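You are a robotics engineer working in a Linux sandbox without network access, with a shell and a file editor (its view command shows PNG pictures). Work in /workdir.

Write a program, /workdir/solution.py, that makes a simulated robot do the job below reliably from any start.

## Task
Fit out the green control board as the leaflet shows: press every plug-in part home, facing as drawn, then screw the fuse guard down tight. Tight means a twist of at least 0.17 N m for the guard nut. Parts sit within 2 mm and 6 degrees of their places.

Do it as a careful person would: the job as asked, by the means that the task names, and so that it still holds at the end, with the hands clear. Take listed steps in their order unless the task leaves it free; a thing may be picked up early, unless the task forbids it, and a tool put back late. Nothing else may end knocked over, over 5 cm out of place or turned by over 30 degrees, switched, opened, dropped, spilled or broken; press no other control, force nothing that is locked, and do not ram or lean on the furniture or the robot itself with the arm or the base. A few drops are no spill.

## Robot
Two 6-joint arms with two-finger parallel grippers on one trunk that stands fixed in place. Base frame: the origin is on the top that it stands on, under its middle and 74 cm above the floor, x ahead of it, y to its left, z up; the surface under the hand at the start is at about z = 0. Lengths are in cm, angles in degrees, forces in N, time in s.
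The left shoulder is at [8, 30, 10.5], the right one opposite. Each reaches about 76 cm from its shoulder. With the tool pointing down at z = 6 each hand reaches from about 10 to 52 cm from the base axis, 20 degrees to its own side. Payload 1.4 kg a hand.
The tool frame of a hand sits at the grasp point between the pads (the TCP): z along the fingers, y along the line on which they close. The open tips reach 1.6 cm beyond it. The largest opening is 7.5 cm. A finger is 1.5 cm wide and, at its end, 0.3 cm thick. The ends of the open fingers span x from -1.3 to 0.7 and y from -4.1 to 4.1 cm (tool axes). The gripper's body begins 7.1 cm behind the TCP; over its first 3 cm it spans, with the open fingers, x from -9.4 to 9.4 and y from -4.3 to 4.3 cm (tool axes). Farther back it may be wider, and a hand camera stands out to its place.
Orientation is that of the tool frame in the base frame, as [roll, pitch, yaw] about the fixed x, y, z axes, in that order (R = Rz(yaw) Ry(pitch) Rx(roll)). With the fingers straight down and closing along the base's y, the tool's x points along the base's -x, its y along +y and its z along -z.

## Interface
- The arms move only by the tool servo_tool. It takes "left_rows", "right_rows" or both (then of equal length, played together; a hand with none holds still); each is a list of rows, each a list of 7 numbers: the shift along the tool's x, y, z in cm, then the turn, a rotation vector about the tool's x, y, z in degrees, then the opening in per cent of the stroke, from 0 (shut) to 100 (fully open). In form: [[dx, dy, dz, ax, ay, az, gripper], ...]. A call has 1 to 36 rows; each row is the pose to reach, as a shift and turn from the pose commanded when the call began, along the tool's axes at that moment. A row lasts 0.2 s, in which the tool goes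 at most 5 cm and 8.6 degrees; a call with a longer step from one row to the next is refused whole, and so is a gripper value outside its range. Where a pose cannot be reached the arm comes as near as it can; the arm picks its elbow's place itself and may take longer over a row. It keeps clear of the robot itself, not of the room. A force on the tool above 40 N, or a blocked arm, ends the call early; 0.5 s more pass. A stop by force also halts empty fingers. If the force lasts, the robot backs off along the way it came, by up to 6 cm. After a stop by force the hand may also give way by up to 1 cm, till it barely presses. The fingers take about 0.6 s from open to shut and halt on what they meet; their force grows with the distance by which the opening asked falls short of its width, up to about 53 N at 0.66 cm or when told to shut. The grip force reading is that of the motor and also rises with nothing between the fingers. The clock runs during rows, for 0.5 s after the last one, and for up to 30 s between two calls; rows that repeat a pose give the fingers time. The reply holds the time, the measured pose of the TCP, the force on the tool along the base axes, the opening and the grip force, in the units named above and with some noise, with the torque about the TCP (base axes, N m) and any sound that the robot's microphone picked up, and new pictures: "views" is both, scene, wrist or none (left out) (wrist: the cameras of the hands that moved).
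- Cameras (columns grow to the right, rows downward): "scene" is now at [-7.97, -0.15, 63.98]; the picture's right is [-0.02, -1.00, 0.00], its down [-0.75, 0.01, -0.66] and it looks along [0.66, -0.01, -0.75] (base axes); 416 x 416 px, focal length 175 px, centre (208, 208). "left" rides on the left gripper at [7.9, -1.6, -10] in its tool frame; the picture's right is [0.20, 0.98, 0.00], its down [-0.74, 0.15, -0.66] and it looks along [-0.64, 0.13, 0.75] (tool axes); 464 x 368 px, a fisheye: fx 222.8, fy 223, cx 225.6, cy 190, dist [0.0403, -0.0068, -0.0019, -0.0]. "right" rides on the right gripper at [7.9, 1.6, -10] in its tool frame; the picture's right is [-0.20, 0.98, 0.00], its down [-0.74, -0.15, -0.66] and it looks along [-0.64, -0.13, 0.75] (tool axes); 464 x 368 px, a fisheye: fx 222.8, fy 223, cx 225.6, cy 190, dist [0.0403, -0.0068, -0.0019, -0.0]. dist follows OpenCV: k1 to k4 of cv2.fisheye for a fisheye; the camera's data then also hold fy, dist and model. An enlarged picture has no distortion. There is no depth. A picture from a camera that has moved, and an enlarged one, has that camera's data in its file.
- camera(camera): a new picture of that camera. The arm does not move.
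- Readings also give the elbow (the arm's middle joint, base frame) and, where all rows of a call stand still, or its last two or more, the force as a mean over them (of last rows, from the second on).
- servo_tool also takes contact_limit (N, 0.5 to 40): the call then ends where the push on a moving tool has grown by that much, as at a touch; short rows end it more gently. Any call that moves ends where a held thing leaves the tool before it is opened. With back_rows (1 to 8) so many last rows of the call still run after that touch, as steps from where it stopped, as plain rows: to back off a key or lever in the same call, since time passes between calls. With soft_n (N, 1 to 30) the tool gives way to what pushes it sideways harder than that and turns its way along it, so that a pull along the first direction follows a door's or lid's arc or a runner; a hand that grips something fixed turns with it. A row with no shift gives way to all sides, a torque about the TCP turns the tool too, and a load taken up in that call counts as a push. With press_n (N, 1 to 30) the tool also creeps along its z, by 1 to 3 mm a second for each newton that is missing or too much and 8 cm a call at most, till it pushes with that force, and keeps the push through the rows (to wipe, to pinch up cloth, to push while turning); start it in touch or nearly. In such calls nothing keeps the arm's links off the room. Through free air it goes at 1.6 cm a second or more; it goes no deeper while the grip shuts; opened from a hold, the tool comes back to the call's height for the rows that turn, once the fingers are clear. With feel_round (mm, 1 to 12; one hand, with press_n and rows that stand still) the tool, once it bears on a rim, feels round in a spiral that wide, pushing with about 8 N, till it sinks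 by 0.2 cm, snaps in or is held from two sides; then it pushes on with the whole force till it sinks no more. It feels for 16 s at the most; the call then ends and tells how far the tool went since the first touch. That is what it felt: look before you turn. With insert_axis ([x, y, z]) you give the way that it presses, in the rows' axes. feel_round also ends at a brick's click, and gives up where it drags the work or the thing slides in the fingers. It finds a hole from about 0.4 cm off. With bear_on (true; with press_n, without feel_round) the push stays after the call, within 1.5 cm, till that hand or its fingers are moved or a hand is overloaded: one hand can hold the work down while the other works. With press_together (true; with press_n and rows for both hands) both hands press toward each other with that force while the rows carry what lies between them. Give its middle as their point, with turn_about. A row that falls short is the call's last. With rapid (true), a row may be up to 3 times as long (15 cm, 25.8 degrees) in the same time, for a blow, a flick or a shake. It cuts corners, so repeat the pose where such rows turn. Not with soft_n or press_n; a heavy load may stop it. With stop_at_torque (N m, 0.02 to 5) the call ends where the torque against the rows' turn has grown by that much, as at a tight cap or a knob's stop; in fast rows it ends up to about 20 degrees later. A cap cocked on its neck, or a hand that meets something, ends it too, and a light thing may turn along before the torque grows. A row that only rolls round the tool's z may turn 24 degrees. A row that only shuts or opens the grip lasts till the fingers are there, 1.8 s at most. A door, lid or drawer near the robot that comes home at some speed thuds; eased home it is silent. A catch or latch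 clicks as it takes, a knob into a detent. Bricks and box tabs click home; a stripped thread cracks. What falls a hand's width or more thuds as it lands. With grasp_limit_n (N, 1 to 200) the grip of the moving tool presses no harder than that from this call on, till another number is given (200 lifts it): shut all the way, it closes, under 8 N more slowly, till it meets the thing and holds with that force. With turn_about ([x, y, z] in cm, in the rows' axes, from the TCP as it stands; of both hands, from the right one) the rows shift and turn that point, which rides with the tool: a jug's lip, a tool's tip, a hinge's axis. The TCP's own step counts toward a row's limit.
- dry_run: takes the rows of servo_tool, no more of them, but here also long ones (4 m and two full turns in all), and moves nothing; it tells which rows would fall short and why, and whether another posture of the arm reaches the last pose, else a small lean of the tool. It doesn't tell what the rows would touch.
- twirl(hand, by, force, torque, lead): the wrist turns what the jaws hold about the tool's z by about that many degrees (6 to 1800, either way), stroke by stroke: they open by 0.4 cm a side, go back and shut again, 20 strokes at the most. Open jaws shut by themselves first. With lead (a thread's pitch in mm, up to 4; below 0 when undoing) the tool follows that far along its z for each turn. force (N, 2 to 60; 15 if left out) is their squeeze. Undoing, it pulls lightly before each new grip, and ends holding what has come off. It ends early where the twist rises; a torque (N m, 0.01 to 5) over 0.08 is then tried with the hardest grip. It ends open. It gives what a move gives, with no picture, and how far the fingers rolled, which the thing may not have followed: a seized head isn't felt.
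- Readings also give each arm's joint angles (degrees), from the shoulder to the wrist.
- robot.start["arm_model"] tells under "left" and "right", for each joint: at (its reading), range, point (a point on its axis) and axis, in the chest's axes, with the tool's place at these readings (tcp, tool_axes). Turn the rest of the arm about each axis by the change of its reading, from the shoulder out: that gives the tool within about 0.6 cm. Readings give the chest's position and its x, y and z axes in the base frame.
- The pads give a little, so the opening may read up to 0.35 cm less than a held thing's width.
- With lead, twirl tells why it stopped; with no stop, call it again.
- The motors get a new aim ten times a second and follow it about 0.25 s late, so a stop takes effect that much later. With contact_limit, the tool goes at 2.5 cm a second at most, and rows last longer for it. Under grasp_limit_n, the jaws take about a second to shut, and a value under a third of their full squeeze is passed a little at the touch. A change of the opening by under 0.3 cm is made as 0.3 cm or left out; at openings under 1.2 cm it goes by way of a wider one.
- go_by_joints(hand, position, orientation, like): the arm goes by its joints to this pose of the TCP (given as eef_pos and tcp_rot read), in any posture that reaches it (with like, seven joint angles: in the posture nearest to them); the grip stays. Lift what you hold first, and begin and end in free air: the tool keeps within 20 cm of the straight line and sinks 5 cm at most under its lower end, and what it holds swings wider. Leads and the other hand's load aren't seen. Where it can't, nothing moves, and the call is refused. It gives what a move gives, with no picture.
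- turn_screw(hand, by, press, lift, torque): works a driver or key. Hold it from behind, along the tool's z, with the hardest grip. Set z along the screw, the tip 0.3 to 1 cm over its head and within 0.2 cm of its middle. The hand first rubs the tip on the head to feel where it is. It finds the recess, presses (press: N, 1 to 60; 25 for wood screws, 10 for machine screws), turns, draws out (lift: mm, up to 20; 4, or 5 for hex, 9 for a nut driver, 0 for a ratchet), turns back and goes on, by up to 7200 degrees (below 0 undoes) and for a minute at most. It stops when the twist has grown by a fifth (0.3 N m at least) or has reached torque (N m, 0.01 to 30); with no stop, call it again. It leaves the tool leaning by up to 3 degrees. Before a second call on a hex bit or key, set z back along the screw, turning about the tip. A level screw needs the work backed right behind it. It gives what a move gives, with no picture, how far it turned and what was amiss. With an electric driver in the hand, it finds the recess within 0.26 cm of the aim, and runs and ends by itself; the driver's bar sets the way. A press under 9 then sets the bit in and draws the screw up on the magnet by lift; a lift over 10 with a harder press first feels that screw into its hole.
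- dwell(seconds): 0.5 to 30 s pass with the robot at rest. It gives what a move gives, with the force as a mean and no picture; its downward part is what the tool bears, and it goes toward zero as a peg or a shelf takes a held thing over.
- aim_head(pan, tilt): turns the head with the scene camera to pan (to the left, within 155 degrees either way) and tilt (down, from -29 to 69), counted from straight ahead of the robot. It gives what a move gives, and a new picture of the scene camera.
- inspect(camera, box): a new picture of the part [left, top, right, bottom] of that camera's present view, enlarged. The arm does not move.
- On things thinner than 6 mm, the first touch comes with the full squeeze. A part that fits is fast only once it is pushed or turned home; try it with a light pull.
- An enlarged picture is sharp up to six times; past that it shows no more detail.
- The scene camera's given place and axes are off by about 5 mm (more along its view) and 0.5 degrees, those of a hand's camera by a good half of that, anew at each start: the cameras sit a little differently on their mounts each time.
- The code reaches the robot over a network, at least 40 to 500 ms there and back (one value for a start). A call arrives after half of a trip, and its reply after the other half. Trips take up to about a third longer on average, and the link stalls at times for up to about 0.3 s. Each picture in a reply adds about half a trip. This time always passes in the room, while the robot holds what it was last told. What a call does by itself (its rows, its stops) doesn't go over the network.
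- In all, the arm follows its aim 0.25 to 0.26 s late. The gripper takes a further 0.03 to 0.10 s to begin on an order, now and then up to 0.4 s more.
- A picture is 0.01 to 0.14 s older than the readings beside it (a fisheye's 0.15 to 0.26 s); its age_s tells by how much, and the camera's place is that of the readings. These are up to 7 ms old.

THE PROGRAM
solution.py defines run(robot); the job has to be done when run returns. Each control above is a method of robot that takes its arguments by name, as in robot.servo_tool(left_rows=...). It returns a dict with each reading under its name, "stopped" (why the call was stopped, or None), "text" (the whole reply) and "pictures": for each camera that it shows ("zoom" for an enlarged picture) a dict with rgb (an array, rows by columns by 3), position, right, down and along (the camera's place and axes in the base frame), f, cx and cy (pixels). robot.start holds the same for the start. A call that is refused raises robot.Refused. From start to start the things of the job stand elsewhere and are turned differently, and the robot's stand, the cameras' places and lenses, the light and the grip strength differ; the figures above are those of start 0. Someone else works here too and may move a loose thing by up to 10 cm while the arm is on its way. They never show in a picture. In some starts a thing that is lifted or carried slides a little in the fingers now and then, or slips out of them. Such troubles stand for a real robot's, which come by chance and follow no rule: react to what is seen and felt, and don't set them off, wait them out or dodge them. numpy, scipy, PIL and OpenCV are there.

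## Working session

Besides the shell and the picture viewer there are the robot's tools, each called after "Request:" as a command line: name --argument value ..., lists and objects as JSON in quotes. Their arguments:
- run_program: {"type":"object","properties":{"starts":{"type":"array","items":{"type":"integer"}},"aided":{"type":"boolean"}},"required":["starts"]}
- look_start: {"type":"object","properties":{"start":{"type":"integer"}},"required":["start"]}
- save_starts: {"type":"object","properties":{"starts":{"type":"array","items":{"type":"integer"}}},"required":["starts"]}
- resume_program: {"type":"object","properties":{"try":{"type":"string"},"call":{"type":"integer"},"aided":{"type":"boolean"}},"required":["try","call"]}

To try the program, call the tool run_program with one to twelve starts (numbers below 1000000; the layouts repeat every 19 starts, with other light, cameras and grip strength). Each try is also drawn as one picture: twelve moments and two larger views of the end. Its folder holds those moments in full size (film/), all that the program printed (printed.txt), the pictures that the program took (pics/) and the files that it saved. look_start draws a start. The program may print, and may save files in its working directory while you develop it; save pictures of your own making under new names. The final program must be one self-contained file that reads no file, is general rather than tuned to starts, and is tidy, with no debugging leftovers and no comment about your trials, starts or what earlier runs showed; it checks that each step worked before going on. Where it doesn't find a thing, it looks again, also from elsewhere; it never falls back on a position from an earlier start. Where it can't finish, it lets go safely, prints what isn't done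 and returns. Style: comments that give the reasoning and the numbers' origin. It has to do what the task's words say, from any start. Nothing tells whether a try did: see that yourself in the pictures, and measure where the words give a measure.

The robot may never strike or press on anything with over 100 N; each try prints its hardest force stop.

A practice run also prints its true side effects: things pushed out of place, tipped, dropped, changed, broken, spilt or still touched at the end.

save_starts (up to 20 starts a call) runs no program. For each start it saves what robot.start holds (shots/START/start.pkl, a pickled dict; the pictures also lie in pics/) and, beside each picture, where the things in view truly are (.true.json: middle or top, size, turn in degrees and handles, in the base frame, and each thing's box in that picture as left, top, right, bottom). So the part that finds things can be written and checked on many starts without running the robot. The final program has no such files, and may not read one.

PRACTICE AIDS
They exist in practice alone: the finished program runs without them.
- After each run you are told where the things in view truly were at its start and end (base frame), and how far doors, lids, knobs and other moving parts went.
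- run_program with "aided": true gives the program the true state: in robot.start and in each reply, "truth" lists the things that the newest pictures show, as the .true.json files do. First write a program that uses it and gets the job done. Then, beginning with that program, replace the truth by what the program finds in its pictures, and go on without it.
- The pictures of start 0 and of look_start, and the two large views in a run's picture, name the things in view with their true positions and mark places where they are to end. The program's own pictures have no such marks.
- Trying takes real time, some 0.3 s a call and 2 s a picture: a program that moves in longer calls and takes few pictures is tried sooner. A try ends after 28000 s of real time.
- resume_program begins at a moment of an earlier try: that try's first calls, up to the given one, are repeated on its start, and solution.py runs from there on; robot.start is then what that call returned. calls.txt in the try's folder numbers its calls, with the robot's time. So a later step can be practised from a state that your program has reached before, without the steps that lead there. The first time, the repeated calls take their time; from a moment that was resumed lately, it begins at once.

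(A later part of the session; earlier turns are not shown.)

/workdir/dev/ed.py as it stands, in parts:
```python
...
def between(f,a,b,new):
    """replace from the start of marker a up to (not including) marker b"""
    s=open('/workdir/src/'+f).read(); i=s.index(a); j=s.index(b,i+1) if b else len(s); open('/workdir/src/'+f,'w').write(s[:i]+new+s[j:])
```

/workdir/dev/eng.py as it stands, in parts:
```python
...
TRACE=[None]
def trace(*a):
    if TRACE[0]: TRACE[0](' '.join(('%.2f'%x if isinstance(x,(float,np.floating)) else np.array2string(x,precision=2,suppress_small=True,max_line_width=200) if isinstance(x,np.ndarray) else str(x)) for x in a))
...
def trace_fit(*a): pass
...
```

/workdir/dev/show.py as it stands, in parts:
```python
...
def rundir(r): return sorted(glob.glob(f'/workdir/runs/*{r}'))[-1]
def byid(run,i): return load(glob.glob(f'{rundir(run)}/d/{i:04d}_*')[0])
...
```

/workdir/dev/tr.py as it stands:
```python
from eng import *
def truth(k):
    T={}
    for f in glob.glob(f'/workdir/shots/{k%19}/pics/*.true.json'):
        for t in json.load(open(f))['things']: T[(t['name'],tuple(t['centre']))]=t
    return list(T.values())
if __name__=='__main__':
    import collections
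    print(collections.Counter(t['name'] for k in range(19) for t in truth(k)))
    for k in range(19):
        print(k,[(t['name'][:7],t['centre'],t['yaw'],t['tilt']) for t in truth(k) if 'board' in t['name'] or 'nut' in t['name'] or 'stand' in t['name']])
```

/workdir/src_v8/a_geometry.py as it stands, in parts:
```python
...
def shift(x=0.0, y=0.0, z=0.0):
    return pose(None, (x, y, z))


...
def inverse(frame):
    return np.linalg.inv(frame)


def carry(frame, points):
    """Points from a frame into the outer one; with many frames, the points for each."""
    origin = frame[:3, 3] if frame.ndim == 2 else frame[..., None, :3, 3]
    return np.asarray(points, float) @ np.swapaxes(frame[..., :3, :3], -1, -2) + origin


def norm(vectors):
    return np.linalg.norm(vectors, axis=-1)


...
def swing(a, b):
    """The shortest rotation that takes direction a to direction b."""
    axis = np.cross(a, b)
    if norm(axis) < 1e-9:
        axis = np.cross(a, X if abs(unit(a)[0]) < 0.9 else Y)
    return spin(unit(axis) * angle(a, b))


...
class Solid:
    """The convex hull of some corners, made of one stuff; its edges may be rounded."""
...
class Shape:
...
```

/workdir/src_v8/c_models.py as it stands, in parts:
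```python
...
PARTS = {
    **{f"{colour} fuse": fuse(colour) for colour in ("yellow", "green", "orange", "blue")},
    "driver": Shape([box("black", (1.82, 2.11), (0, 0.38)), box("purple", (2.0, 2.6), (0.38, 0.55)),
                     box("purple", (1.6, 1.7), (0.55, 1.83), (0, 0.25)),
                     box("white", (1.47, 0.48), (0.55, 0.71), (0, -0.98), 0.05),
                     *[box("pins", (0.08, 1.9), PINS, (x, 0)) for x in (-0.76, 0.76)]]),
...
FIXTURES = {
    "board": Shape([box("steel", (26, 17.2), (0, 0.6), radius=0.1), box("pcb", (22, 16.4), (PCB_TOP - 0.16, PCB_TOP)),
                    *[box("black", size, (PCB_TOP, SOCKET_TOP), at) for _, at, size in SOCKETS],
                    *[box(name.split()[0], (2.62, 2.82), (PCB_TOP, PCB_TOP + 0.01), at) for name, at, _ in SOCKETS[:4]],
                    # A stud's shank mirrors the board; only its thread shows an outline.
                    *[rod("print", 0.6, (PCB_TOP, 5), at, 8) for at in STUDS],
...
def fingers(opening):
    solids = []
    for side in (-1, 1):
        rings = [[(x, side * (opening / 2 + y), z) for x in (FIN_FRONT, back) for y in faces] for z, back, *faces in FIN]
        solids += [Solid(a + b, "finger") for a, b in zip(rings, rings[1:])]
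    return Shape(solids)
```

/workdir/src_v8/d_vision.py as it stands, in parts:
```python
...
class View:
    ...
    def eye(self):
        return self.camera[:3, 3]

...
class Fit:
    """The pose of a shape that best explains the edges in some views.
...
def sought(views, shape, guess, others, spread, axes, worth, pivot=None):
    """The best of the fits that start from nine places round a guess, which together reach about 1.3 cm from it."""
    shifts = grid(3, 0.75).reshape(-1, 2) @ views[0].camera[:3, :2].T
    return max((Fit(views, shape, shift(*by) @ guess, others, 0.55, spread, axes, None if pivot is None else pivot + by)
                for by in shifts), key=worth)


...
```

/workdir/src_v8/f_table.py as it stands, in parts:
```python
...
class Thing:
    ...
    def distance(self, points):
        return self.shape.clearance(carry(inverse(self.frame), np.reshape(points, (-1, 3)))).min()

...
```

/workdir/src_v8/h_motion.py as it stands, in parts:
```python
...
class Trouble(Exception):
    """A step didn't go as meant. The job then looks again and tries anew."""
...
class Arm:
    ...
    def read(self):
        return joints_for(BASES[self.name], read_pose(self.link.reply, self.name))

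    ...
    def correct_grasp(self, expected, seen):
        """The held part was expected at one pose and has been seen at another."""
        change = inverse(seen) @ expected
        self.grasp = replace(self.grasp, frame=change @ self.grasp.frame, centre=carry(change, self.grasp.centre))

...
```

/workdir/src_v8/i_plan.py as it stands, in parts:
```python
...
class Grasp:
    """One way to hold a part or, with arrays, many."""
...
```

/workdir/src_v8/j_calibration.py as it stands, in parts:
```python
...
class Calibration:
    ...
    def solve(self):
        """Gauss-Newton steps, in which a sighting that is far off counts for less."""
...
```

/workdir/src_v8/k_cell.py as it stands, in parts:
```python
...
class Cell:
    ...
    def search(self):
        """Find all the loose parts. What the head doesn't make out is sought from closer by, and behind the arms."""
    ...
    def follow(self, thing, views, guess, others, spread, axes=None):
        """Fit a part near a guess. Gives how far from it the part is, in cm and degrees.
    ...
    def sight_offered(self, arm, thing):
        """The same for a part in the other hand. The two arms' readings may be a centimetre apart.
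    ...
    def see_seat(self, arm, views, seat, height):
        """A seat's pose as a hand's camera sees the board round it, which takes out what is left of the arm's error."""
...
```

```bash
cd /workdir; for r in 103 109; do W=150 ./L 026_start$r | grep -E 'STEP|TROUBLE|put down|anyhow|END' | cut -c1-70 | awk '{printf "%s | ", $0} END{print ""}'; done;  W=150 ./L 026_start103 | sed -n '/STEP green/,/STEP orange/p' | grep -vE 'facings| rest ' | cut -c1-110; sed -n '/^1[0-9][0-9] /p' runs/026_start103/calls.txt | head -0; ls -l --time-style=full-iso runs/026_start103/d | awk '{print $7,$9}' | sed -n '2p;27p;28p;60p;120p;255p'
```

```text
 113 c80 STEP yellow fuse 0 |  208 c126 STEP green fuse 0 |  304 c172 STEP orange fuse 0 |  397 c218 STEP blue fuse 0 |  490 c263 STEP driver 0 |  590 c306 STEP driver 0 |  679 c350 STEP driver 0 |  691 c357 anyhow driver right 2.26 [ 0.  0. 20.] 1.60 |  733 c378 TROUBLE the fingers don't get round the driver |  733 c378 STEP driver 1 |  817 c414 STEP relay 0 |  872 c441 STEP relay 0 |  920 c468 STEP arming plug 0 |  997 c511 TROUBLE the fingers missed the arming plug |  997 c511 STEP arming plug 1 | 1074 c546 STEP radio 0 | 1164 c590 STEP processor 0 | 1233 c619 STEP standoff 0 | 1285 c646 STEP standoff 0 | 1333 c673 STEP guard 0 | 1379 c706 STEP nut 0 | 1527 c762 TROUBLE the nut doesn't go in | 1527 c762 STEP nut 1 | 1799 c865 STEP nut 0 | 2130 c992 END real 3316.91 cpu 111.60 | 
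 130 c84 STEP yellow fuse 0 |  234 c130 STEP green fuse 0 |  327 c175 STEP orange fuse 0 |  399 c216 STEP blue fuse 0 |  405 c221 anyhow blue fuse right 4.28 [8. 0. 0.] 0.40 |  465 c257 put down blue fuse [15.72 10.36  4.23] |  579 c309 STEP driver 0 |  671 c353 STEP driver 0 |  784 c405 STEP driver 0 |  878 c450 STEP relay 0 |  977 c508 STEP relay 0 | 1030 c536 STEP arming plug 0 | 1123 c579 STEP radio 0 | 1154 c598 TROUBLE the left arm has no free way | 1154 c598 STEP radio 1 | 1227 c629 STEP processor 0 | 1324 c676 STEP standoff 0 | 1373 c703 STEP standoff 0 | 1424 c731 STEP guard 0 | 1472 c765 STEP nut 0 | 1664 c842 TROUBLE the nut doesn't go in | 1664 c842 STEP nut 1 | 1790 c884 TROUBLE the nut doesn't go in | 1790 c884 STEP nut 2 | 1792 c886 put down nut [19.07  7.11  2.21] | 1960 c956 TROUBLE the nut doesn't go in | 1960 c956 STEP nut 3 | 2091 c1000 TROUBLE the nut doesn't go in | 2091 c1000 STEP nut 4 | 2091 c1000 put down nut [18.76  8.76  2.76] | 2276 c1078 TROUBLE the nut doesn't go in | 2276 c1078 STEP nut 5 | 
 208 c126 STEP green fuse 0
 208 c126 go right 1 [  0. -40.  85.  10.   0.   0.]
 212 c127 go left 1 [ 13.39  19.12  79.35  80.2   -9.67 -57.09]
 216 c129 go left 2 [ 30.64  29.91  76.16  93.64 -32.63 -79.49]
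 219 c132   #50 examine green fuse sup 0.83 merit 7.40
 219 c132   #51 rack sup 0.51
 219 c132   #52 follow green fuse sup 0.82 merit 7.41
 219 c132 plan green fuse left 3.4 0.7 right inf 0.4
 219 c132 chain 9.00 left w 2.1 dip 0.7 z [1.  0.3 0. ] right w 2.9 dip 1.6 z [ 0.  0. -1.]
 219 c132 go left 2 [ -3.21  19.22  82.11  82.13  -7.74 107.49]
 228 c136   #53 follow green fuse sup 0.80 merit 7.02
 228 c136 sighted [0.12 0.99]
 231 c137 run left 0.0 aside 0.02 short 0.20 ang 0.39
 231 c138   #54 follow green fuse sup 0.85 merit 7.59
 231 c138 sighted [0.09 0.85]
 234 c139 run left 1.6 aside 0.09 short -0.02 ang 0.18
 234 c139 arrived [-0.05  0.07  0.02] 0.18 [ 0.3 -0.8  0.8]
 235 c140 shut 1.99 2.11
 237 c142   #55 follow green fuse sup 0.69 merit 5.14
 237 c142 in hand [-0.05  0.02  0.06] [-2.39 -0.44 -0.96]
 237 c142 plan green fuse left 0.0 0.7 right inf 0.4
 237 c142 chain 5.80 left w 2.1 dip 0.7 z [ 1.   0.3 -0. ] right w 2.9 dip 1.6 z [ 0.  0. -1.]
 237 c142 go left 2 [-71.64  -7.96 112.35  42.2   33.9   91.61]
 242 c145   #56 follow green fuse sup 0.58 merit 4.26
 242 c145 in hand [ 0.01 -0.04  0.01] [-0.32 -0.15  0.85]
 242 c145 go right 1 [20.9  12.1  95.36 62.55 56.74 83.03]
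 247 c149   #57 fingers of left sup 0.66
 247 c149   #58 fingers of right sup 0.61
 247 c149 offered [ 0.13  0.31 -0.21] 2
 247 c149   #59 follow green fuse sup 0.73 merit 1.88
 247 c149 sighted [0.05 2.16]
 251 c150 run right 0.0 aside 0.18 short 0.05 ang 0.22
 251 c152   #60 fingers of left sup 0.72
 251 c152   #61 fingers of right sup 0.64
 251 c152 offered [ 0.18  0.29 -0.09] 2
 251 c152   #62 follow green fuse sup 0.70 merit 1.83
 251 c152 sighted [0.01 0.37]
 255 c153 run right 2.5 aside 0.10 short 0.01 ang 0.21
 255 c153 arrived [-0.04  0.08 -0.01] 0.21 [-0.3 -0.2  1. ]
 256 c154 shut 2.82 2.90
 259 c157   #63 follow green fuse sup 0.81 merit 4.07
 259 c157 in hand [ 0.13  0.07 -0.24] [ 1.1  -2.75 -0.43]
 259 c157 plan green fuse left inf 0.7 right 0.0 0.4
 259 c157 chain 2.23 right w 2.9 dip 1.6 z [-0.  0. -1.]
 259 c157 go left 2 [  0. -40.  85.  10.   0.   0.]
 265 c159 go right 2 [ 47.07  29.42  65.15  88.78   0.14 -42.17]
 272 c162 run right 0.0 aside 0.15 short 0.06 ang 0.07
 272 c163   #64 follow green fuse sup 0.68 merit 2.48
 272 c163 in hand [-0.   -0.01  0.  ] [ 0.36 -0.16  0.19]
 272 c163   #65 seat sup 0.90
 272 c163 board off [-0.18  0.24 -0.07] [-0.23 -0.19  0.13]
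 275 c164 run right 0.0 aside 0.17 short 0.06 ang 0.19
 278 c165 run right 0.0 aside 0.08 short -0.02 ang 0.20
 280 c166 run right 0.8 aside 0.05 short 0.34 ang 0.40
 280 c166 tap [-0.01 -0.05  0.86] [-0.08  0.14 -0.37] F [ 0.9 -1.2  6.3]
 297 c167 KEY the right tool went since the first touch [-0.03, 0.01, -0.24]
 297 c167 feel None ight joints allow a turn about the tool's z of: [170.0, -70.0] | the right tool went since
 298 c168 found aim right [ 0.04  0.02  0.09 -0.19  0.2  -0.07] [0.2 1.3 0.7]
 298 c168 felt [-0.03 -0.19  0.7 ] [-0.41 -0.27 -0.73] F [0.2 1.3 0.7]
 300 c169 KEY heard snap
 300 c169 press [-0.11 -0.01  0.12] [-0.46  0.04 -0.71] F [ 1.3 -0.5 17.8]
 304 c172 STEP orange fuse 0
13:57:45.904268236 0001_tiles.pkl
13:59:23.509007329 0026_head.pkl
13:59:36.284090367 0027_survey.pkl
14:03:12.631137092 0059_follow_green_fuse.pkl
14:11:23.511599233 0119_follow_driver.pkl
14:31:19.776303120 0254_seated.pkl
```

```bash
cd /workdir; W=130 ./L 026_start111 | grep -E 'rack|tray'; W=130 ./L 026_start111 | sed -n '/STEP green/,/STEP orange/p' | grep -vE 'facings| go |fingers of' | head -40; cd dev; python -c "
from tr import *
T=truth(111)
print([ (t['name'],t.get('middle'),t.get('turn')) for t in T if 'board' in t['name'] or 'green' in t['name']] if isinstance(T,list) else T)" 2>&1 | cut -c1-700
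```

```text
  90 c75 rack 0.88 [35.91  2.63 -0.29]
  90 c75 tray 0.65 [ 33.77 -50.99  -0.61]
 260 c157   #59 rack sup 0.47
 450 c263 rack 0.89 [35.06 -1.59  1.05]
 450 c263 tray 0.65 [ 33.77 -51.    -0.6 ]
 254 c152 STEP green fuse 0
 260 c157   #58 examine green fuse sup 0.59 merit 3.88
 260 c157   #59 rack sup 0.47
 260 c157   #60 follow green fuse sup 0.59 merit 3.89
 260 c157 rest green fuse -0.44 -0.30
 260 c157 plan green fuse left 0.2 inf right 0.2 0.3
 260 c157 chain 5.55 left w 2.9 dip 1.0 z [1.  0.  0.3] right w 0.9 dip 1.3 z [ 0.   0.3 -1. ]
 269 c160   #61 follow green fuse sup 0.76 merit 3.77
 269 c160 sighted [0.54 1.55]
 271 c161 run left 0.0 aside 0.13 short 0.01 ang 0.53
 271 c162   #62 follow green fuse sup 0.79 merit 3.75
 271 c162 sighted [0.16 0.97]
 275 c163 run left 1.9 aside 0.15 short 0.04 ang 0.10
 275 c163 arrived [-0.14  0.05 -0.04] 0.10 [0.7 0.6 1.1]
 276 c164 shut 2.81 2.90
 278 c166 far 0.46 2.14 0.40 1.85
 278 c166 again 0.46 2.14 0.47 2.24
 278 c166   #63 follow green fuse sup 0.46 merit 2.14
 278 c166 in hand [-0.08 -0.07  0.08] [-0.34  0.97  0.52]
 278 c166 plan green fuse left 0.0 inf right inf 0.3
 278 c166 chain 4.67 left w 2.9 dip 1.0 z [ 1.  -0.   0.3] right w 0.9 dip 0.7 z [ 0.  0. -1.]
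 281 c168 far 0.49 -2.47 0.49 -2.47
 281 c168 again 0.49 -2.47 0.38 -0.96
 281 c168   #64 follow green fuse sup 0.49 merit -2.47
 281 c168 in hand [-0.06  0.03  0.1 ] [-0.52  0.1  -0.39]
 286 c172 offered [0.3  0.26 0.37] 2
 286 c172   #67 follow green fuse sup 0.59 merit 1.34
 286 c172 sighted [0.23 1.91]
 290 c173 run right 0.0 aside 0.26 short -0.07 ang 0.76
 292 c174 run right 0.0 aside 0.08 short -0.01 ang 0.34
 292 c176 offered [0.42 0.26 0.31] 2
 292 c176   #70 follow green fuse sup 0.61 merit 0.67
 292 c176 sighted [0.02 0.87]
 296 c177 run right 1.6 aside 0.06 short -0.02 ang 0.22
 296 c177 arrived [-0.04  0.04  0.02] 0.22 [-1.2 -0.4 -1.2]
 297 c178 shut 0.79 0.90
 300 c181 far 0.37 -1.28 0.38 -1.33
 300 c181 again 0.37 -1.28 0.24 -0.23
 300 c181   #71 follow green fuse sup 0.37 merit -1.28
 300 c181 in hand [ 0.02 -0.02  0.01] [ 0.68  1.43 -0.25]
[('green fuse', None, None)]
```

View /workdir/runs/026_start111/film.png

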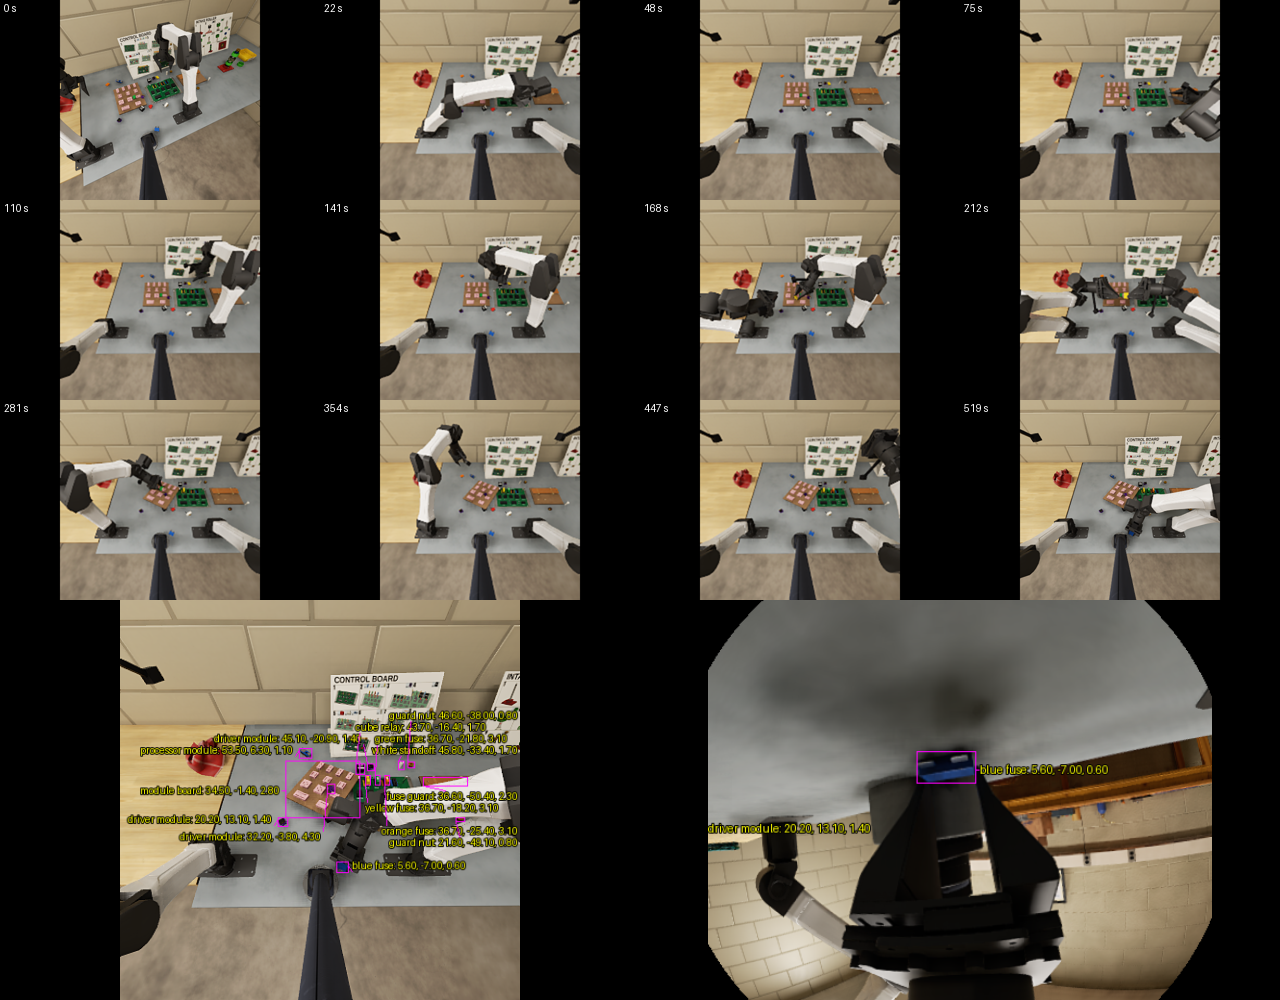

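```bash
cd /workdir/dev; python show.py 026_start111 58 61 62 63 64 71 x0.9; sed -n '/^FIXTURES\|rack\|RACK/,+3p' ../src/c_models.py | head -50; python - <<'E'
from eng import *
from show import byid
d=byid('026_start111',62); print(d['frame']); print([ (s is FIXTURES['rack'],f) for s,f in d['others'] if s is FIXTURES['rack']])
E
```

```text
FIXTURES = {
    "board": Shape([box("steel", (26, 17.2), (0, 0.6), radius=0.1), box("pcb", (22, 16.4), (PCB_TOP - 0.16, PCB_TOP)),
                    *[box("black", size, (PCB_TOP, SOCKET_TOP), at) for _, at, size in SOCKETS],
                    *[box(name.split()[0], (2.62, 2.82), (PCB_TOP, PCB_TOP + 0.01), at) for name, at, _ in SOCKETS[:4]],
    "rack": Shape([box("wood", (19.6, 22.4), (0, 1.1)),
                   *[box("pink", np.add(size, 0.45), (1.1, 2.1), at) for (_, _, size), at in zip(SOCKETS, [
                       (-6.7, 8.55), (-2.23, 8.55), (2.23, 8.55), (6.7, 8.55), (-6.08, 2.85), (0, 2.85), (6.08, 2.85),
                       (-6.28, -2.85), (0, -2.85), (6.28, -2.85), (4.55, -8.55), (-4.55, -8.55)])]]),
[[-0.023  1.    -0.011 33.217]
 [-0.274 -0.017 -0.961  0.474]
 [-0.961 -0.019  0.275  1.813]
 [ 0.     0.     0.     1.   ]]
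[(True, array([[ 0.004,  1.   ,  0.002, 35.648],
       [-1.   ,  0.004,  0.003,  2.642],
       [ 0.003, -0.002,  1.   , -0.014],
       [ 0.   ,  0.   ,  0.   ,  1.   ]]))]
```

View /workdir/tmp/a.png

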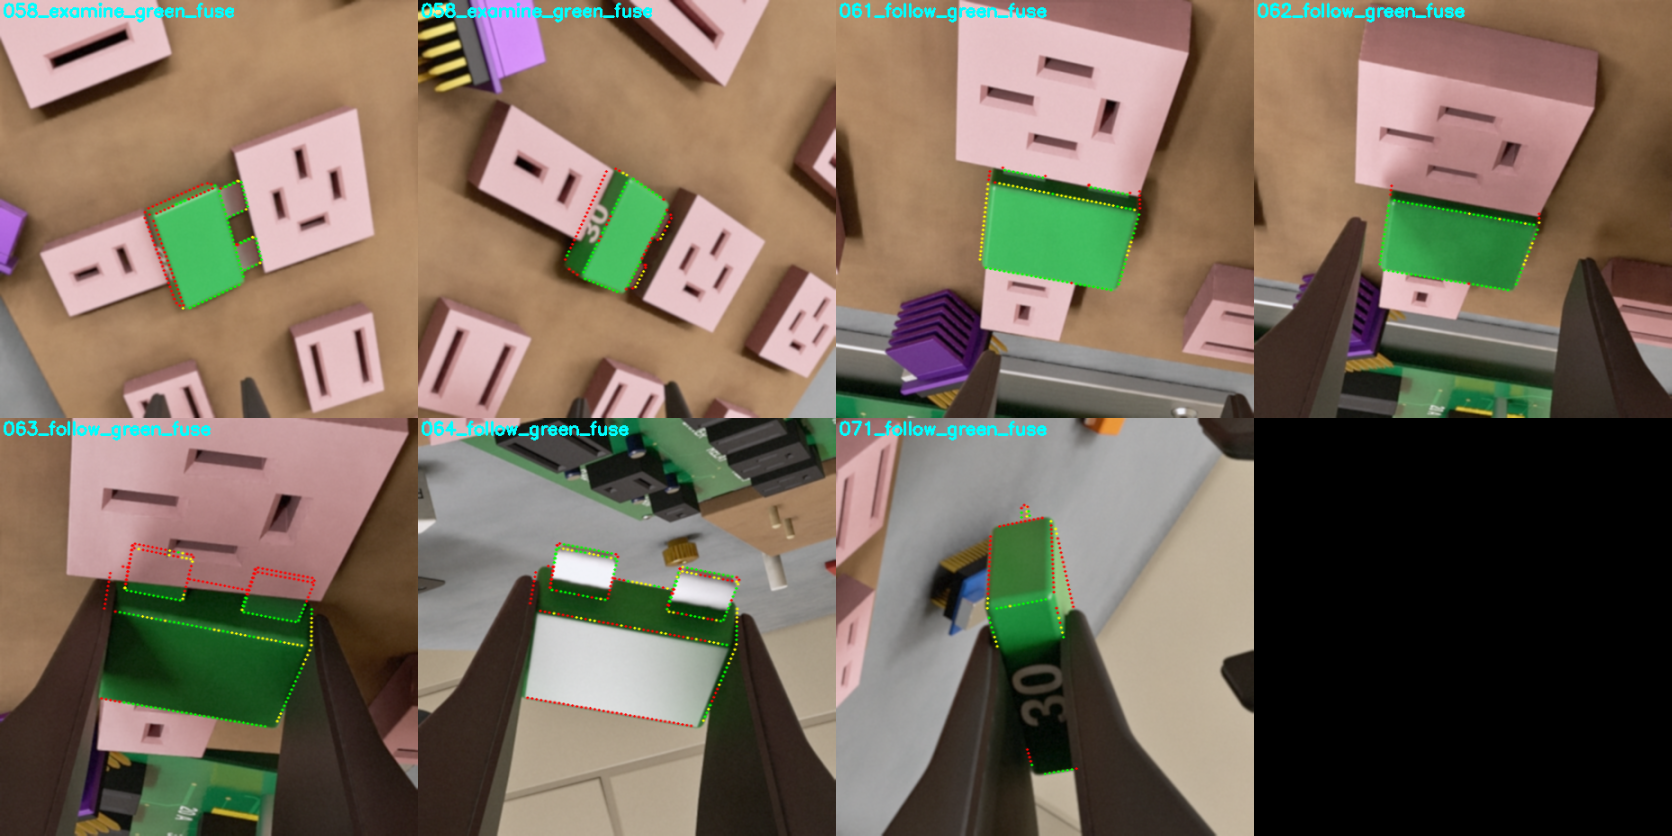

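```bash
cd /workdir; W=150 ./L 026_start103 | awk '$1>=685 && $1<=745' | grep -vE 'facings|fingers of| rest ' ; echo; W=150 ./L 026_start103 | awk '$1>=978 && $1<=998' | grep -vE 'facings|fingers of| rest '; echo;  W=150 ./L 026_start109 | awk '$1>=1146 && $1<=1165' | grep -vE 'facings|fingers of| rest '
```

```text
 688 c354 go left 2 [-12.13 -19.15 114.37  95.39 -18.8   71.71]
 691 c357   #129 examine driver sup 0.86 merit 5.73
 691 c357   #130 rack sup 0.58
 691 c357   #131 follow driver sup 0.87 merit 5.73
 691 c357 plan driver left inf 0.8 right inf 0.4
 691 c357 plan driver left inf 0.8 right inf 0.4
 691 c357 anyhow driver right 2.26 [ 0.  0. 20.] 1.60
 691 c357 go left 1 [  0. -40.  85.  10.   0.   0.]
 696 c358 go right 1 [73.48 43.38 46.88 62.03 16.01 -7.5 ]
 700 c360   #132 follow driver sup 0.77 merit 5.06
 700 c360 sighted [0.45 2.14]
 703 c361 run right 0.0 aside 0.03 short 0.04 ang 0.22
 703 c362   #133 follow driver sup 0.77 merit 5.30
 703 c362 sighted [0.07 0.66]
 707 c363 run right 2.5 aside 0.08 short 0.10 ang 0.38
 707 c363 arrived [ 0.    0.08 -0.1 ] 0.38 [-1.2 -4.8  0.3]
 708 c364 shut 1.85 2.00
 710 c366   #134 follow driver sup 0.76 merit 3.45
 710 c366 in hand [-0.39 -0.01  0.33] [ 6.56 -6.18 -4.32]
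 710 c366 plan driver left inf 0.8 right 0.0 0.4
 710 c366 chain 5.49 right w 2.0 dip 1.6 z [-0.1 -0.4  0.9] left w 1.6 dip 1.0 z [ 0.   0.3 -1. ]
 710 c366 go right 1 [ 22.92 -57.54 140.46  15.36  53.34 -65.66]
 714 c368   #135 follow driver sup 0.77 merit 3.80
 714 c368 in hand [0.   0.01 0.  ] [0.64 0.02 0.13]
 714 c368 go left 1 [-34.47  -1.13 126.87 -55.93 -80.64  42.84]
 717 c371 offered [ 0.04 -0.12  0.12] 2
 717 c371   #138 follow driver sup 0.82 merit 4.90
 717 c371 sighted [0.05 4.5 ]
 721 c372 run left 0.0 aside 0.72 short -0.09 ang 2.37
 724 c373 run left 0.0 aside 0.76 short 0.02 ang 3.73
 726 c374 run left 0.0 aside 0.92 short 0.05 ang 4.41
 726 c376 offered [0.13 0.04 0.09] 2
 726 c376   #141 follow driver sup 0.70 merit 4.39
 726 c376 sighted [0.04 1.37]
 731 c377 run left 1.9 aside 1.11 short 0.63 ang 0.63
 733 c378 arrived [ 0.76 -0.16 -0.55] 2.02 [ 4.3  7.7 -3. ]
 733 c378 TROUBLE the fingers don't get round the driver
 733 c378 STEP driver 1
 737 c381 plan driver left inf 0.8 right 0.0 0.4
 737 c381 chain 6.78 right w 2.0 dip 1.6 z [-0.1 -0.5  0.9] left w 1.7 dip 1.0 z [ 0.5  0.  -0.9]
 737 c381 go left 1 [  0. -40.  85.  10.   0.   0.]
 741 c382 go right 1 [ 40.98  13.12 113.51 -45.61  19.19  78.65]
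 744 c384   #142 follow driver sup 0.77 merit 3.23
 744 c384 in hand [ 0.01 -0.05  0.12] [-0.43 -5.73  0.85]
 744 c384 go left 1 [  5.57  16.45  75.54 101.34 -68.73 -57.87]

 980 c504 offered [ 0.06 -0.97  0.31] 2
 980 c504   #183 follow arming plug sup 0.62 merit 4.22
 980 c504 sighted [0.17 2.42]
 983 c505 run left 0.0 aside 0.14 short 0.07 ang 0.35
 983 c507 offered [ 0.01 -1.56 -0.39] 2
 983 c507 far 0.40 2.62 0.64 4.56
 983 c507   #186 follow arming plug sup 0.64 merit 4.56
 983 c507 sighted [1.05 2.06]
 988 c508 run left 2.5 aside 0.25 short -0.08 ang 0.58
 990 c509 arrived [-0.36  0.04  0.07] 0.42 [ 1.1 -0.5 -2.2]
 996 c510 shut 1.85 1.40
 997 c511 TROUBLE the fingers missed the arming plug
 997 c511 STEP arming plug 1

1147 c593 shut 3.30 3.40
1149 c595   #208 follow radio sup 0.79 merit 4.88
1149 c595 in hand [-0.09  0.01  0.03] [-0.84  0.01 -0.59]
1149 c595 plan radio left inf 1.4 right 0.0 1.4
1149 c595 chain 5.38 right w 3.4 dip 1.6 z [ 0.  -1.  -0.3] left w 2.2 dip 1.9 z [ 0.3  0.  -1. ]
1149 c595 go right 2 [34.93 19.25 85.35 59.57 35.47 74.91]
1154 c598   #209 follow radio sup 0.77 merit 5.84
1154 c598 in hand [-0.04 -0.02  0.08] [-0.12  0.03 -0.19]
1154 c598 TROUBLE the left arm has no free way
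1154 c598 STEP radio 1
1154 c598 plan radio left inf 1.4 right 0.0 1.4
1154 c598 chain 5.40 right w 3.4 dip 1.6 z [ 0.  -1.  -0.3] left w 2.2 dip 1.9 z [ 0.3  0.  -1. ]
1154 c598 go right 2 [28.19 35.66 58.74 77.03 36.7  48.15]
1159 c601   #210 follow radio sup 0.77 merit 3.21
1159 c601 in hand [ 0.03  0.01 -0.05] [ 0.36 -0.09  0.17]
1159 c601 go left 2 [-66.58  -4.3  113.08  32.08  36.71  82.27]
1165 c605 offered [-0.1   0.02  0.09] 2
1165 c605   #213 follow radio sup 0.81 merit 4.43
1165 c605 sighted [0.03 1.07]
```

```bash
cd /workdir/dev; python show.py 026_start103 181-186 x0.6; cd ..; for r in 103 109 111; do W=150 ./L 026_start$r | grep -E 'offered|fingers of' | sed 's/.*fingers of [a-z]* sup//; s/.*offered//' | awk '{printf "%s", $0} NR%6==0{print ""}'; done
```

```text
 0.82 0.78 [ 0.01  0.11 -0.17] 2 0.82 0.83 [ 0.15  0.16 -0.09] 2
 0.66 0.61 [ 0.13  0.31 -0.21] 2 0.72 0.64 [ 0.18  0.29 -0.09] 2
 0.79 0.72 [-0.18  0.36 -0.19] 2 0.78 0.75 [-0.04  0.35 -0.09] 2
 0.85 0.61 [ 0.    0.22 -0.11] 2 0.83 0.73 [ 0.06  0.29 -0.07] 2
 0.59 0.69 [ 0.1  -0.18  0.11] 2 0.55 0.72 [ 0.14 -0.09  0.05] 2
 0.62 0.58 [ 0.48  0.82 -0.2 ] 2 0.63 0.66 [ 0.37  0.5  -0.26] 2
 0.60 0.59 [ 0.04 -0.12  0.12] 2 0.59 0.68 [0.13 0.04 0.09] 2
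 0.63 0.64 [-0.02 -0.24 -0.2 ] 2 0.68 0.70 [ 0.11 -0.05 -0.08] 2
 0.70 0.72 [-0.21  0.1  -0.12] 2 0.67 0.75 [-0.23  0.14 -0.25] 2
 0.56 0.61 [ 0.06 -0.97  0.31] 2 0.41 0.50 [ 0.01 -1.56 -0.39] 2
 0.58 0.59 [ 0.07 -0.48 -0.08] 2 0.65 0.70 [ 0.23 -0.58 -0.09] 2
 0.74 0.82 [-0.1  -0.09  0.03] 2 0.77 0.70 [-0.12  0.07 -0.02] 2
 0.76 0.85 [-0.02 -0.05  0.21] 2 0.77 0.82 [-0.02  0.06  0.25] 2
 0.77 0.70 [-0.02  0.25  0.02] 2 0.68 0.77 [-0.24  0.14  0.05] 2
 0.76 0.70 [ 0.03  0.1  -0.04] 2 0.78 0.64 [0.05 0.07 0.07] 2
 0.77 0.71 [ 0.1  -0.1  -0.02] 2 0.72 0.73 [ 0.07 -0.05 -0.01] 2
 0.56 0.73 [-0.28  0.47  0.49] 2 0.44 0.62 [-0.97  1.21  0.8 ] 2
 0.68 0.73 [0.01 0.27 0.26] 2 0.72 0.77 [0.16 0.17 0.3 ] 2
 0.73 0.87 [-0.36 -0.01  0.17] 2 0.77 0.81 [-0.27  0.09  0.06] 2
 0.35 0.39 [-0.02 -0.56 -0.54] 2 0.56 0.69 [-0.28 -0.19 -0.02] 2
 0.65 0.83 [0.4  0.17 0.2 ] 2 0.63 0.83 [0.41 0.18 0.13] 2
 0.66 0.65 [-0.5  -0.09  0.27] 2 0.63 0.68 [-0.46 -0.05  0.25] 2
 0.70 0.68 [0.07 0.27 0.27] 2 0.69 0.68 [0.11 0.1  0.33] 2
 0.75 0.59 [0.18 0.05 0.19] 2 0.75 0.67 [ 0.1  -0.03  0.09] 2
 0.74 0.80 [-0.1   0.02  0.09] 2 0.76 0.80 [-0.11  0.09  0.01] 2
 0.65 0.75 [0.1  0.24 0.28] 2 0.66 0.75 [0.12 0.23 0.25] 2
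 0.66 0.60 [-0.   -0.24 -0.12] 2 0.69 0.68 [-0.03 -0.06 -0.2 ] 2
 0.70 0.86 [-0.29 -0.09 -0.08] 2 0.69 0.71 [-0.38 -0.12 -0.1 ] 2
 0.54 0.62 [-0.1   0.16  0.17] 2 0.52 0.67 [0.06 0.18 0.05] 2
 0.76 0.68 [0.3  0.26 0.37] 2 0.74 0.66 [0.42 0.26 0.31] 2
 0.72 0.70 [-0.07  0.53  0.39] 2 0.75 0.81 [-0.01  0.52  0.37] 2
```

View /workdir/tmp/a.png

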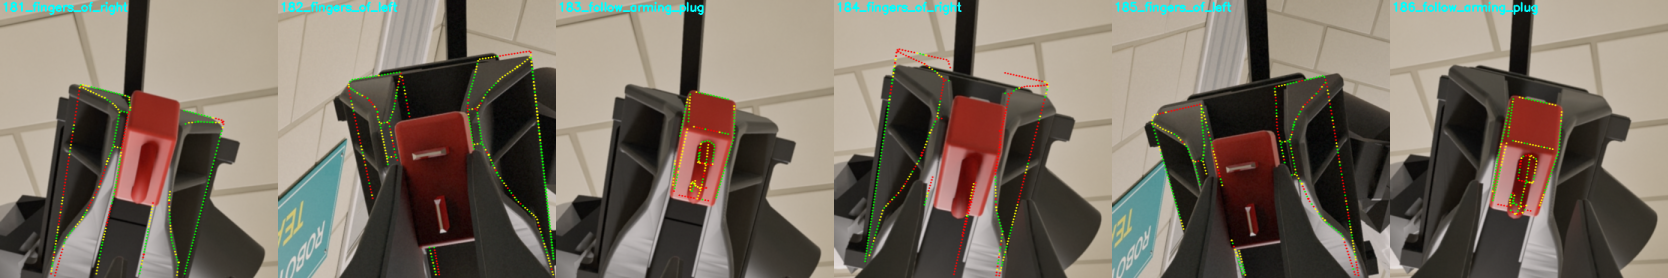

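```bash
cd /workdir/dev; cat > /tmp/e.py <<'E'
from ed import *
between('k_cell.py',"    def sight_offered(","    def see_seat(",'''    def sight_offered(self, arm, thing):
        """The same for a part in the other hand. The two arms' readings may be a centimetre apart.

        One picture tells poorly how far off a thing is. So each hand's camera finds the other hand's
        fingers, and the two lines of sight are crossed.
        """
        giver = arm.other
        error = earlier = thing.middle - carry(giver.load, thing.shape.middle)
        views = {arm: arm.look(carry(thing.frame, giver.grasp.centre), min(thing.shape.reach, 4) + 2),
                 giver: giver.look(carry(arm.tool, Z) - error, 4)}
        # Dark fingers before a dark hand are easily mistaken, so at first they are sought together with the part.
        both = Shape(giver.fingers[0].solids + [Solid(carry(inverse(giver.grasp.frame), solid.corners), solid.stuff)
                                                for solid in thing.shape.solids])
        for reach in (0.35, 0.25) if norm(earlier) > 1e-6 else (None, 0.35, 0.25):
            crossings, misses = [], []
            for hand, sign in ((arm, 1), (giver, -1)):
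                view, shape, tool = views[hand], hand.other.fingers[0], shift(*sign * error) @ hand.other.tool
                tips, spread = carry(tool, Z), (0.7, 0.7, 0.02, 1.5, 1.5, 1.5)
                axes, others = swing(Z, tips - view.eye), [hand.fingers]
                if hand is arm and reach != 0.25:
                    shape = both
                else:
                    others.append((thing.shape, shift(*error * (hand is arm)) @ giver.load))
                if reach:
                    fit = Fit([view], shape, tool, others, reach, spread, axes, tips)
                else:
                    fit = sought([view], shape, tool, others, spread, axes, lambda fit: fit.count, tips)
                trace_fit("fingers of " + hand.other.name, fit) if reach == 0.25 else None
                if fit.support > 0.3:
                    crossings.append(axes[:, :2] @ axes[:, :2].T)
                    misses.append(crossings[-1] @ (sign * (fit.pivot - tips)))
            if not misses:
                raise Trouble("the hands don't see each other")
            error = error + np.linalg.solve(0.03 * np.eye(3) + sum(crossings), sum(misses))
        thing.frame = seen = shift(*error) @ giver.load
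        trace("offered", error, len(misses))
        if thing.name == "guard":
            return True
        # What the giver's camera told least well of the part is its distance.
        axes = swing(Z, thing.middle - error - views[giver].eye)
        others = [arm.fingers, (giver.fingers[0], seen @ giver.grasp.frame)]
        moved = self.follow(thing, [views[arm]], seen, others, (0.06, 0.06, 0.3, 2, 2, 2), axes)
        trace("sighted", moved)
        if moved[0] < 0.6 or moved[1] > 14:
            giver.correct_grasp(seen, thing.frame)
        return (moved < (0.6, 14)).all()

''')
E
PYTHONPATH=.:$PYTHONPATH python /tmp/e.py; cat > h4.py <<'E'
from eng import *
from show import byid,rundir
import re
class Fake(Arm):
    def __init__(s,v): s.v=v; s.name=v.picture['hand']
    tool=property(lambda s:s.v.picture['tool']); width=property(lambda s:s.v.picture['width'])
    def look(s,*a): return s.v
LOG=[]; TRACE[0]=LOG.append
import eng
eng.trace_fit=lambda t,f,*a: LOG.append('%.2f'%f.support)
for run in sys.argv[1:]:
    L=open(rundir(run)+'/log.txt').read().splitlines(); e=None; k=0
    for i,l in enumerate(L):
        if ' go ' in l: e=None
        if ' offered ' in l:
            a,b=[byid(run,int(re.search(r'#(\d+)',x).group(1))) for x in L[i-2:i]]
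            arm,giver=Fake(a['views'][0]),Fake(b['views'][0]); arm.other,giver.other=giver,arm
            shape,load_=b['others'][1]; name=next(n for n,s in PARTS.items() if s is shape)
            giver.grasp=Grasp(inverse(load_)@giver.tool,shape.middle,0,0,0,0); thing=Thing(name,load_ if e is None else shift(*e)@load_)
            del LOG[:]; t=time.time()
            try: r=Cell.sight_offered(Cell.__new__(Cell),arm,thing)
            except Trouble as x: r=x
            first=e is None; e=thing.middle-carry(giver.load,shape.middle)
            ih=next((re.search(r'in hand (\[.*?\])',x).group(1) for x in L[i:i+14] if 'in hand' in x),'') if not first else ''
            print(run[-3:] if first else '   ',name[:6] if first else '      ','old',re.search(r'\[.*\]',l).group(0),'new',*[x for x in LOG if 'facings' not in x],'' if r==True else r,ih)
E
(python h4.py 026_start103 > ../tmp/o1.txt & python h4.py 026_start109 026_start111 > ../tmp/o2.txt; wait); cat ../tmp/o1.txt ../tmp/o2.txt | sed 's/offered //; s/sighted //'
```

```text
103 yellow old [ 0.01  0.11 -0.17] new 0.82 0.78 [ 0.    0.1  -0.16] 2 0.84 [0.1  1.51]  
           old [ 0.15  0.16 -0.09] new 0.82 0.83 [ 0.15  0.16 -0.09] 2 0.78 [0.03 0.69]  [ 0.05  0.01 -0.01]
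103 green  old [ 0.13  0.31 -0.21] new 0.66 0.57 [ 0.14  0.31 -0.21] 2 0.70 [0.05 2.32]  
           old [ 0.18  0.29 -0.09] new 0.72 0.64 [ 0.18  0.28 -0.09] 2 0.80 [0.02 0.14]  [ 0.13  0.07 -0.24]
103 orange old [-0.18  0.36 -0.19] new 0.78 0.71 [-0.18  0.36 -0.19] 2 0.85 [0.14 1.55]  
           old [-0.04  0.35 -0.09] new 0.78 0.76 [-0.04  0.35 -0.09] 2 0.87 [0.02 0.18]  [ 0.14  0.04 -0.05]
103 blue f old [ 0.    0.22 -0.11] new 0.85 0.63 [ 0.    0.22 -0.1 ] 2 0.88 [0.08 0.67]  
           old [ 0.06  0.29 -0.07] new 0.82 0.73 [ 0.06  0.29 -0.07] 2 0.71 [0.03 0.83]  [0.01 0.05 0.09]
103 driver old [ 0.1  -0.18  0.11] new 0.58 0.67 [ 0.1  -0.17  0.09] 2 0.82 [0.3  2.87]  
           old [ 0.14 -0.09  0.05] new 0.55 0.72 [ 0.14 -0.09  0.05] 2 0.85 [0.02 0.46]  [ 0.07  0.01 -0.04]
103 driver old [ 0.48  0.82 -0.2 ] new 0.64 0.55 [ 0.42  0.75 -0.15] 2 0.58 [0.27 1.47]  
           old [ 0.37  0.5  -0.26] new 0.64 0.60 [ 0.43  0.61 -0.07] 2 0.63 [0.04 1.25]  [ 0.16  0.   -0.3 ]
103 driver old [ 0.04 -0.12  0.12] new 0.59 0.58 [ 0.04 -0.1   0.12] 2 0.83 [0.03 4.59]  
           old [0.13 0.04 0.09] new 0.59 0.68 [0.13 0.04 0.09] 2 0.68 [0.04 1.44]  
103 driver old [-0.02 -0.24 -0.2 ] new 0.60 0.64 [-0.09 -0.29 -0.21] 2 0.77 [0.06 3.96]  
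           old [ 0.11 -0.05 -0.08] new 0.69 0.70 [ 0.1  -0.05 -0.09] 2 0.77 [0.03 0.91]  [ 0.05 -0.03 -0.06]
103 arming old [-0.21  0.1  -0.12] new 0.68 0.71 [-0.22  0.09 -0.13] 2 0.78 [0.1  2.03]  
           old [-0.23  0.14 -0.25] new 0.67 0.75 [-0.22  0.14 -0.27] 2 0.75 [0.07 0.38]  [ 0.03 -0.06  0.05]
103 arming old [ 0.06 -0.97  0.31] new 0.57 0.56 [ 0.04 -0.89  0.28] 2 0.65 [  0.14 177.68] False 
           old [ 0.01 -1.56 -0.39] new 0.49 0.56 [ 0.14 -0.4   0.1 ] 2 0.63 [  0.09 179.79] False 
103 arming old [ 0.07 -0.48 -0.08] new 0.58 0.55 [ 0.04 -0.82 -0.05] 2 far 0.48 4.50 0.46 4.62 again 0.48 4.54 0.75 5.37 0.48 [  0.05 178.58] False 
           old [ 0.23 -0.58 -0.09] new 0.63 0.68 [ 0.2  -0.6  -0.09] 2 0.72 [  0.28 179.22] False [ 0.15 -0.02 -0.09]
103 radio old [-0.1  -0.09  0.03] new 0.70 0.86 [-0.08 -0.08 -0.01] 2 0.89 [0.12 1.18]  
           old [-0.12  0.07 -0.02] new 0.77 0.71 [-0.12  0.07 -0.02] 2 0.81 [0.05 0.23]  [-0.07  0.04  0.02]
109 yellow old [-0.02 -0.05  0.21] new 0.76 0.85 [-0.01 -0.05  0.21] 2 0.71 [0.06 1.27]  
           old [-0.02  0.06  0.25] new 0.77 0.82 [-0.03  0.06  0.25] 2 0.73 [0.05 0.57]  [-0.01  0.    0.13]
109 green  old [-0.02  0.25  0.02] new 0.77 0.70 [-0.02  0.25  0.02] 2 0.72 [0.08 1.58]  
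           old [-0.24  0.14  0.05] new 0.69 0.78 [-0.24  0.13  0.05] 2 0.73 [0.03 0.65]  [ 0.08  0.02 -0.05]
109 orange old [ 0.03  0.1  -0.04] new 0.77 0.67 [ 0.07  0.01 -0.09] 2 0.78 [0.2  3.32]  
           old [0.05 0.07 0.07] new 0.78 0.65 [0.05 0.05 0.07] 2 0.79 [0.09 0.54]  [-0.06 -0.02  0.07]
109 blue f old [ 0.1  -0.1  -0.02] new 0.78 0.72 [ 0.11 -0.1  -0.02] 2 0.65 [0.04 3.39]  
           old [ 0.07 -0.05 -0.01] new 0.72 0.72 [ 0.07 -0.05 -0.05] 2 0.73 [0.03 1.13]  [-0.08  0.01  0.1 ]
109 blue f old [-0.28  0.47  0.49] new 0.59 0.73 [0.06 0.21 0.27] 2 0.67 [0.09 1.7 ]  
           old [-0.97  1.21  0.8 ] new 0.47 0.68 [0.25 0.04 0.22] 2 0.72 [0.66 1.93] False 
109 blue f old [0.01 0.27 0.26] new 0.70 0.73 [0.01 0.25 0.27] 2 0.71 [0.09 0.64]  
           old [0.16 0.17 0.3 ] new 0.69 0.77 [0.15 0.18 0.29] 2 0.76 [0.05 0.64]  [ 0.01 -0.    0.02]
109 driver old [-0.36 -0.01  0.17] new 0.74 0.86 [-0.34 -0.03  0.14] 2 0.83 [0.32 1.87]  
           old [-0.27  0.09  0.06] new 0.76 0.81 [-0.27  0.09  0.06] 2 0.81 [0.02 0.67]  [-0.15 -0.    0.16]
109 driver old [-0.02 -0.56 -0.54] new 0.67 0.65 [-0.4  -0.34  0.  ] 2 0.68 [0.08 1.68]  
           old [-0.28 -0.19 -0.02] new 0.55 0.69 [-0.28 -0.19 -0.02] 2 far 0.36 1.24 0.60 1.59 again 0.31 1.37 0.40 1.42 0.31 [  0.67 178.81] False [-0.17  0.01 -0.18]
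109 driver old [0.4  0.17 0.2 ] new 0.64 0.83 [0.4  0.17 0.2 ] 2 0.85 [0.1 3.7]  
           old [0.41 0.18 0.13] new 0.64 0.83 [0.41 0.18 0.13] 2 0.86 [0.01 0.8 ]  [ 0.   -0.01 -0.05]
109 relay old [-0.5  -0.09  0.27] new 0.69 0.65 [-0.54  0.02  0.25] 2 0.77 [0.13 0.72]  
           old [-0.46 -0.05  0.25] new 0.67 0.66 [-0.52  0.05  0.23] 2 0.72 [0.04 0.28]  [-0.01 -0.    0.06]
109 relay old [0.07 0.27 0.27] new 0.70 0.67 [0.08 0.25 0.27] 2 0.92 [0.15 1.2 ]  
           old [0.11 0.1  0.33] new 0.69 0.68 [0.12 0.12 0.34] 2 0.82 [0.1  0.49]  [ 0.03 -0.   -0.01]
109 arming old [0.18 0.05 0.19] new 0.76 0.58 [0.18 0.05 0.2 ] 2 0.68 [0.15 2.26]  
           old [ 0.1  -0.03  0.09] new 0.76 0.67 [ 0.1  -0.04  0.09] 2 0.74 [0.05 1.3 ]  [-0.08  0.01  0.1 ]
109 radio old [-0.1   0.02  0.09] new 0.74 0.79 [-0.1   0.03  0.09] 2 0.81 [0.03 1.08]  
           old [-0.11  0.09  0.01] new 0.75 0.79 [-0.11  0.09  0.01] 2 0.73 [0.03 0.65]  [-0.04 -0.01  0.01]
109 proces old [0.1  0.24 0.28] new 0.65 0.75 [0.11 0.25 0.28] 2 0.79 [0.15 2.39]  
           old [0.12 0.23 0.25] new 0.66 0.75 [0.11 0.23 0.24] 2 0.81 [0.05 1.22]  [-0.12 -0.    0.05]
109 nut old [-0.   -0.24 -0.12] new 0.71 0.61 [-0.02 -0.22 -0.1 ] 2 0.68 [0.04 2.13]  
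           old [-0.03 -0.06 -0.2 ] new 0.71 0.67 [-0.03 -0.07 -0.2 ] 2 0.68 [0.14 1.1 ]  [-0.08 -0.01  0.12]
111 yellow old [-0.29 -0.09 -0.08] new 0.68 0.86 [-0.3  -0.09 -0.1 ] 2 0.66 [0.06 2.39]  
           old [-0.38 -0.12 -0.1 ] new 0.69 0.71 [-0.38 -0.12 -0.1 ] 2 0.65 [0.04 0.68]  [ 0.   -0.02 -0.01]
111 yellow old [-0.1   0.16  0.17] new 0.56 0.66 [-0.08  0.13  0.19] 2 0.69 [0.09 1.62]  
           old [0.06 0.18 0.05] new 0.51 0.64 [0.06 0.21 0.04] 2 0.73 [0.1 0.4]  [-0.05 -0.02 -0.09]
111 green  old [0.3  0.26 0.37] new 0.74 0.70 [0.32 0.27 0.37] 2 0.57 [0.25 1.89]  
           old [0.42 0.26 0.31] new 0.74 0.65 [0.43 0.26 0.31] 2 0.61 [0.02 0.86]  [ 0.02 -0.02  0.01]
111 orange old [-0.07  0.53  0.39] new 0.72 0.70 [-0.07  0.5   0.4 ] 2 0.78 [0.13 2.36]  
           old [-0.01  0.52  0.37] new 0.75 0.81 [-0.01  0.52  0.37] 2 0.73 [0.03 0.85]  [ 0.04 -0.   -0.11]
```

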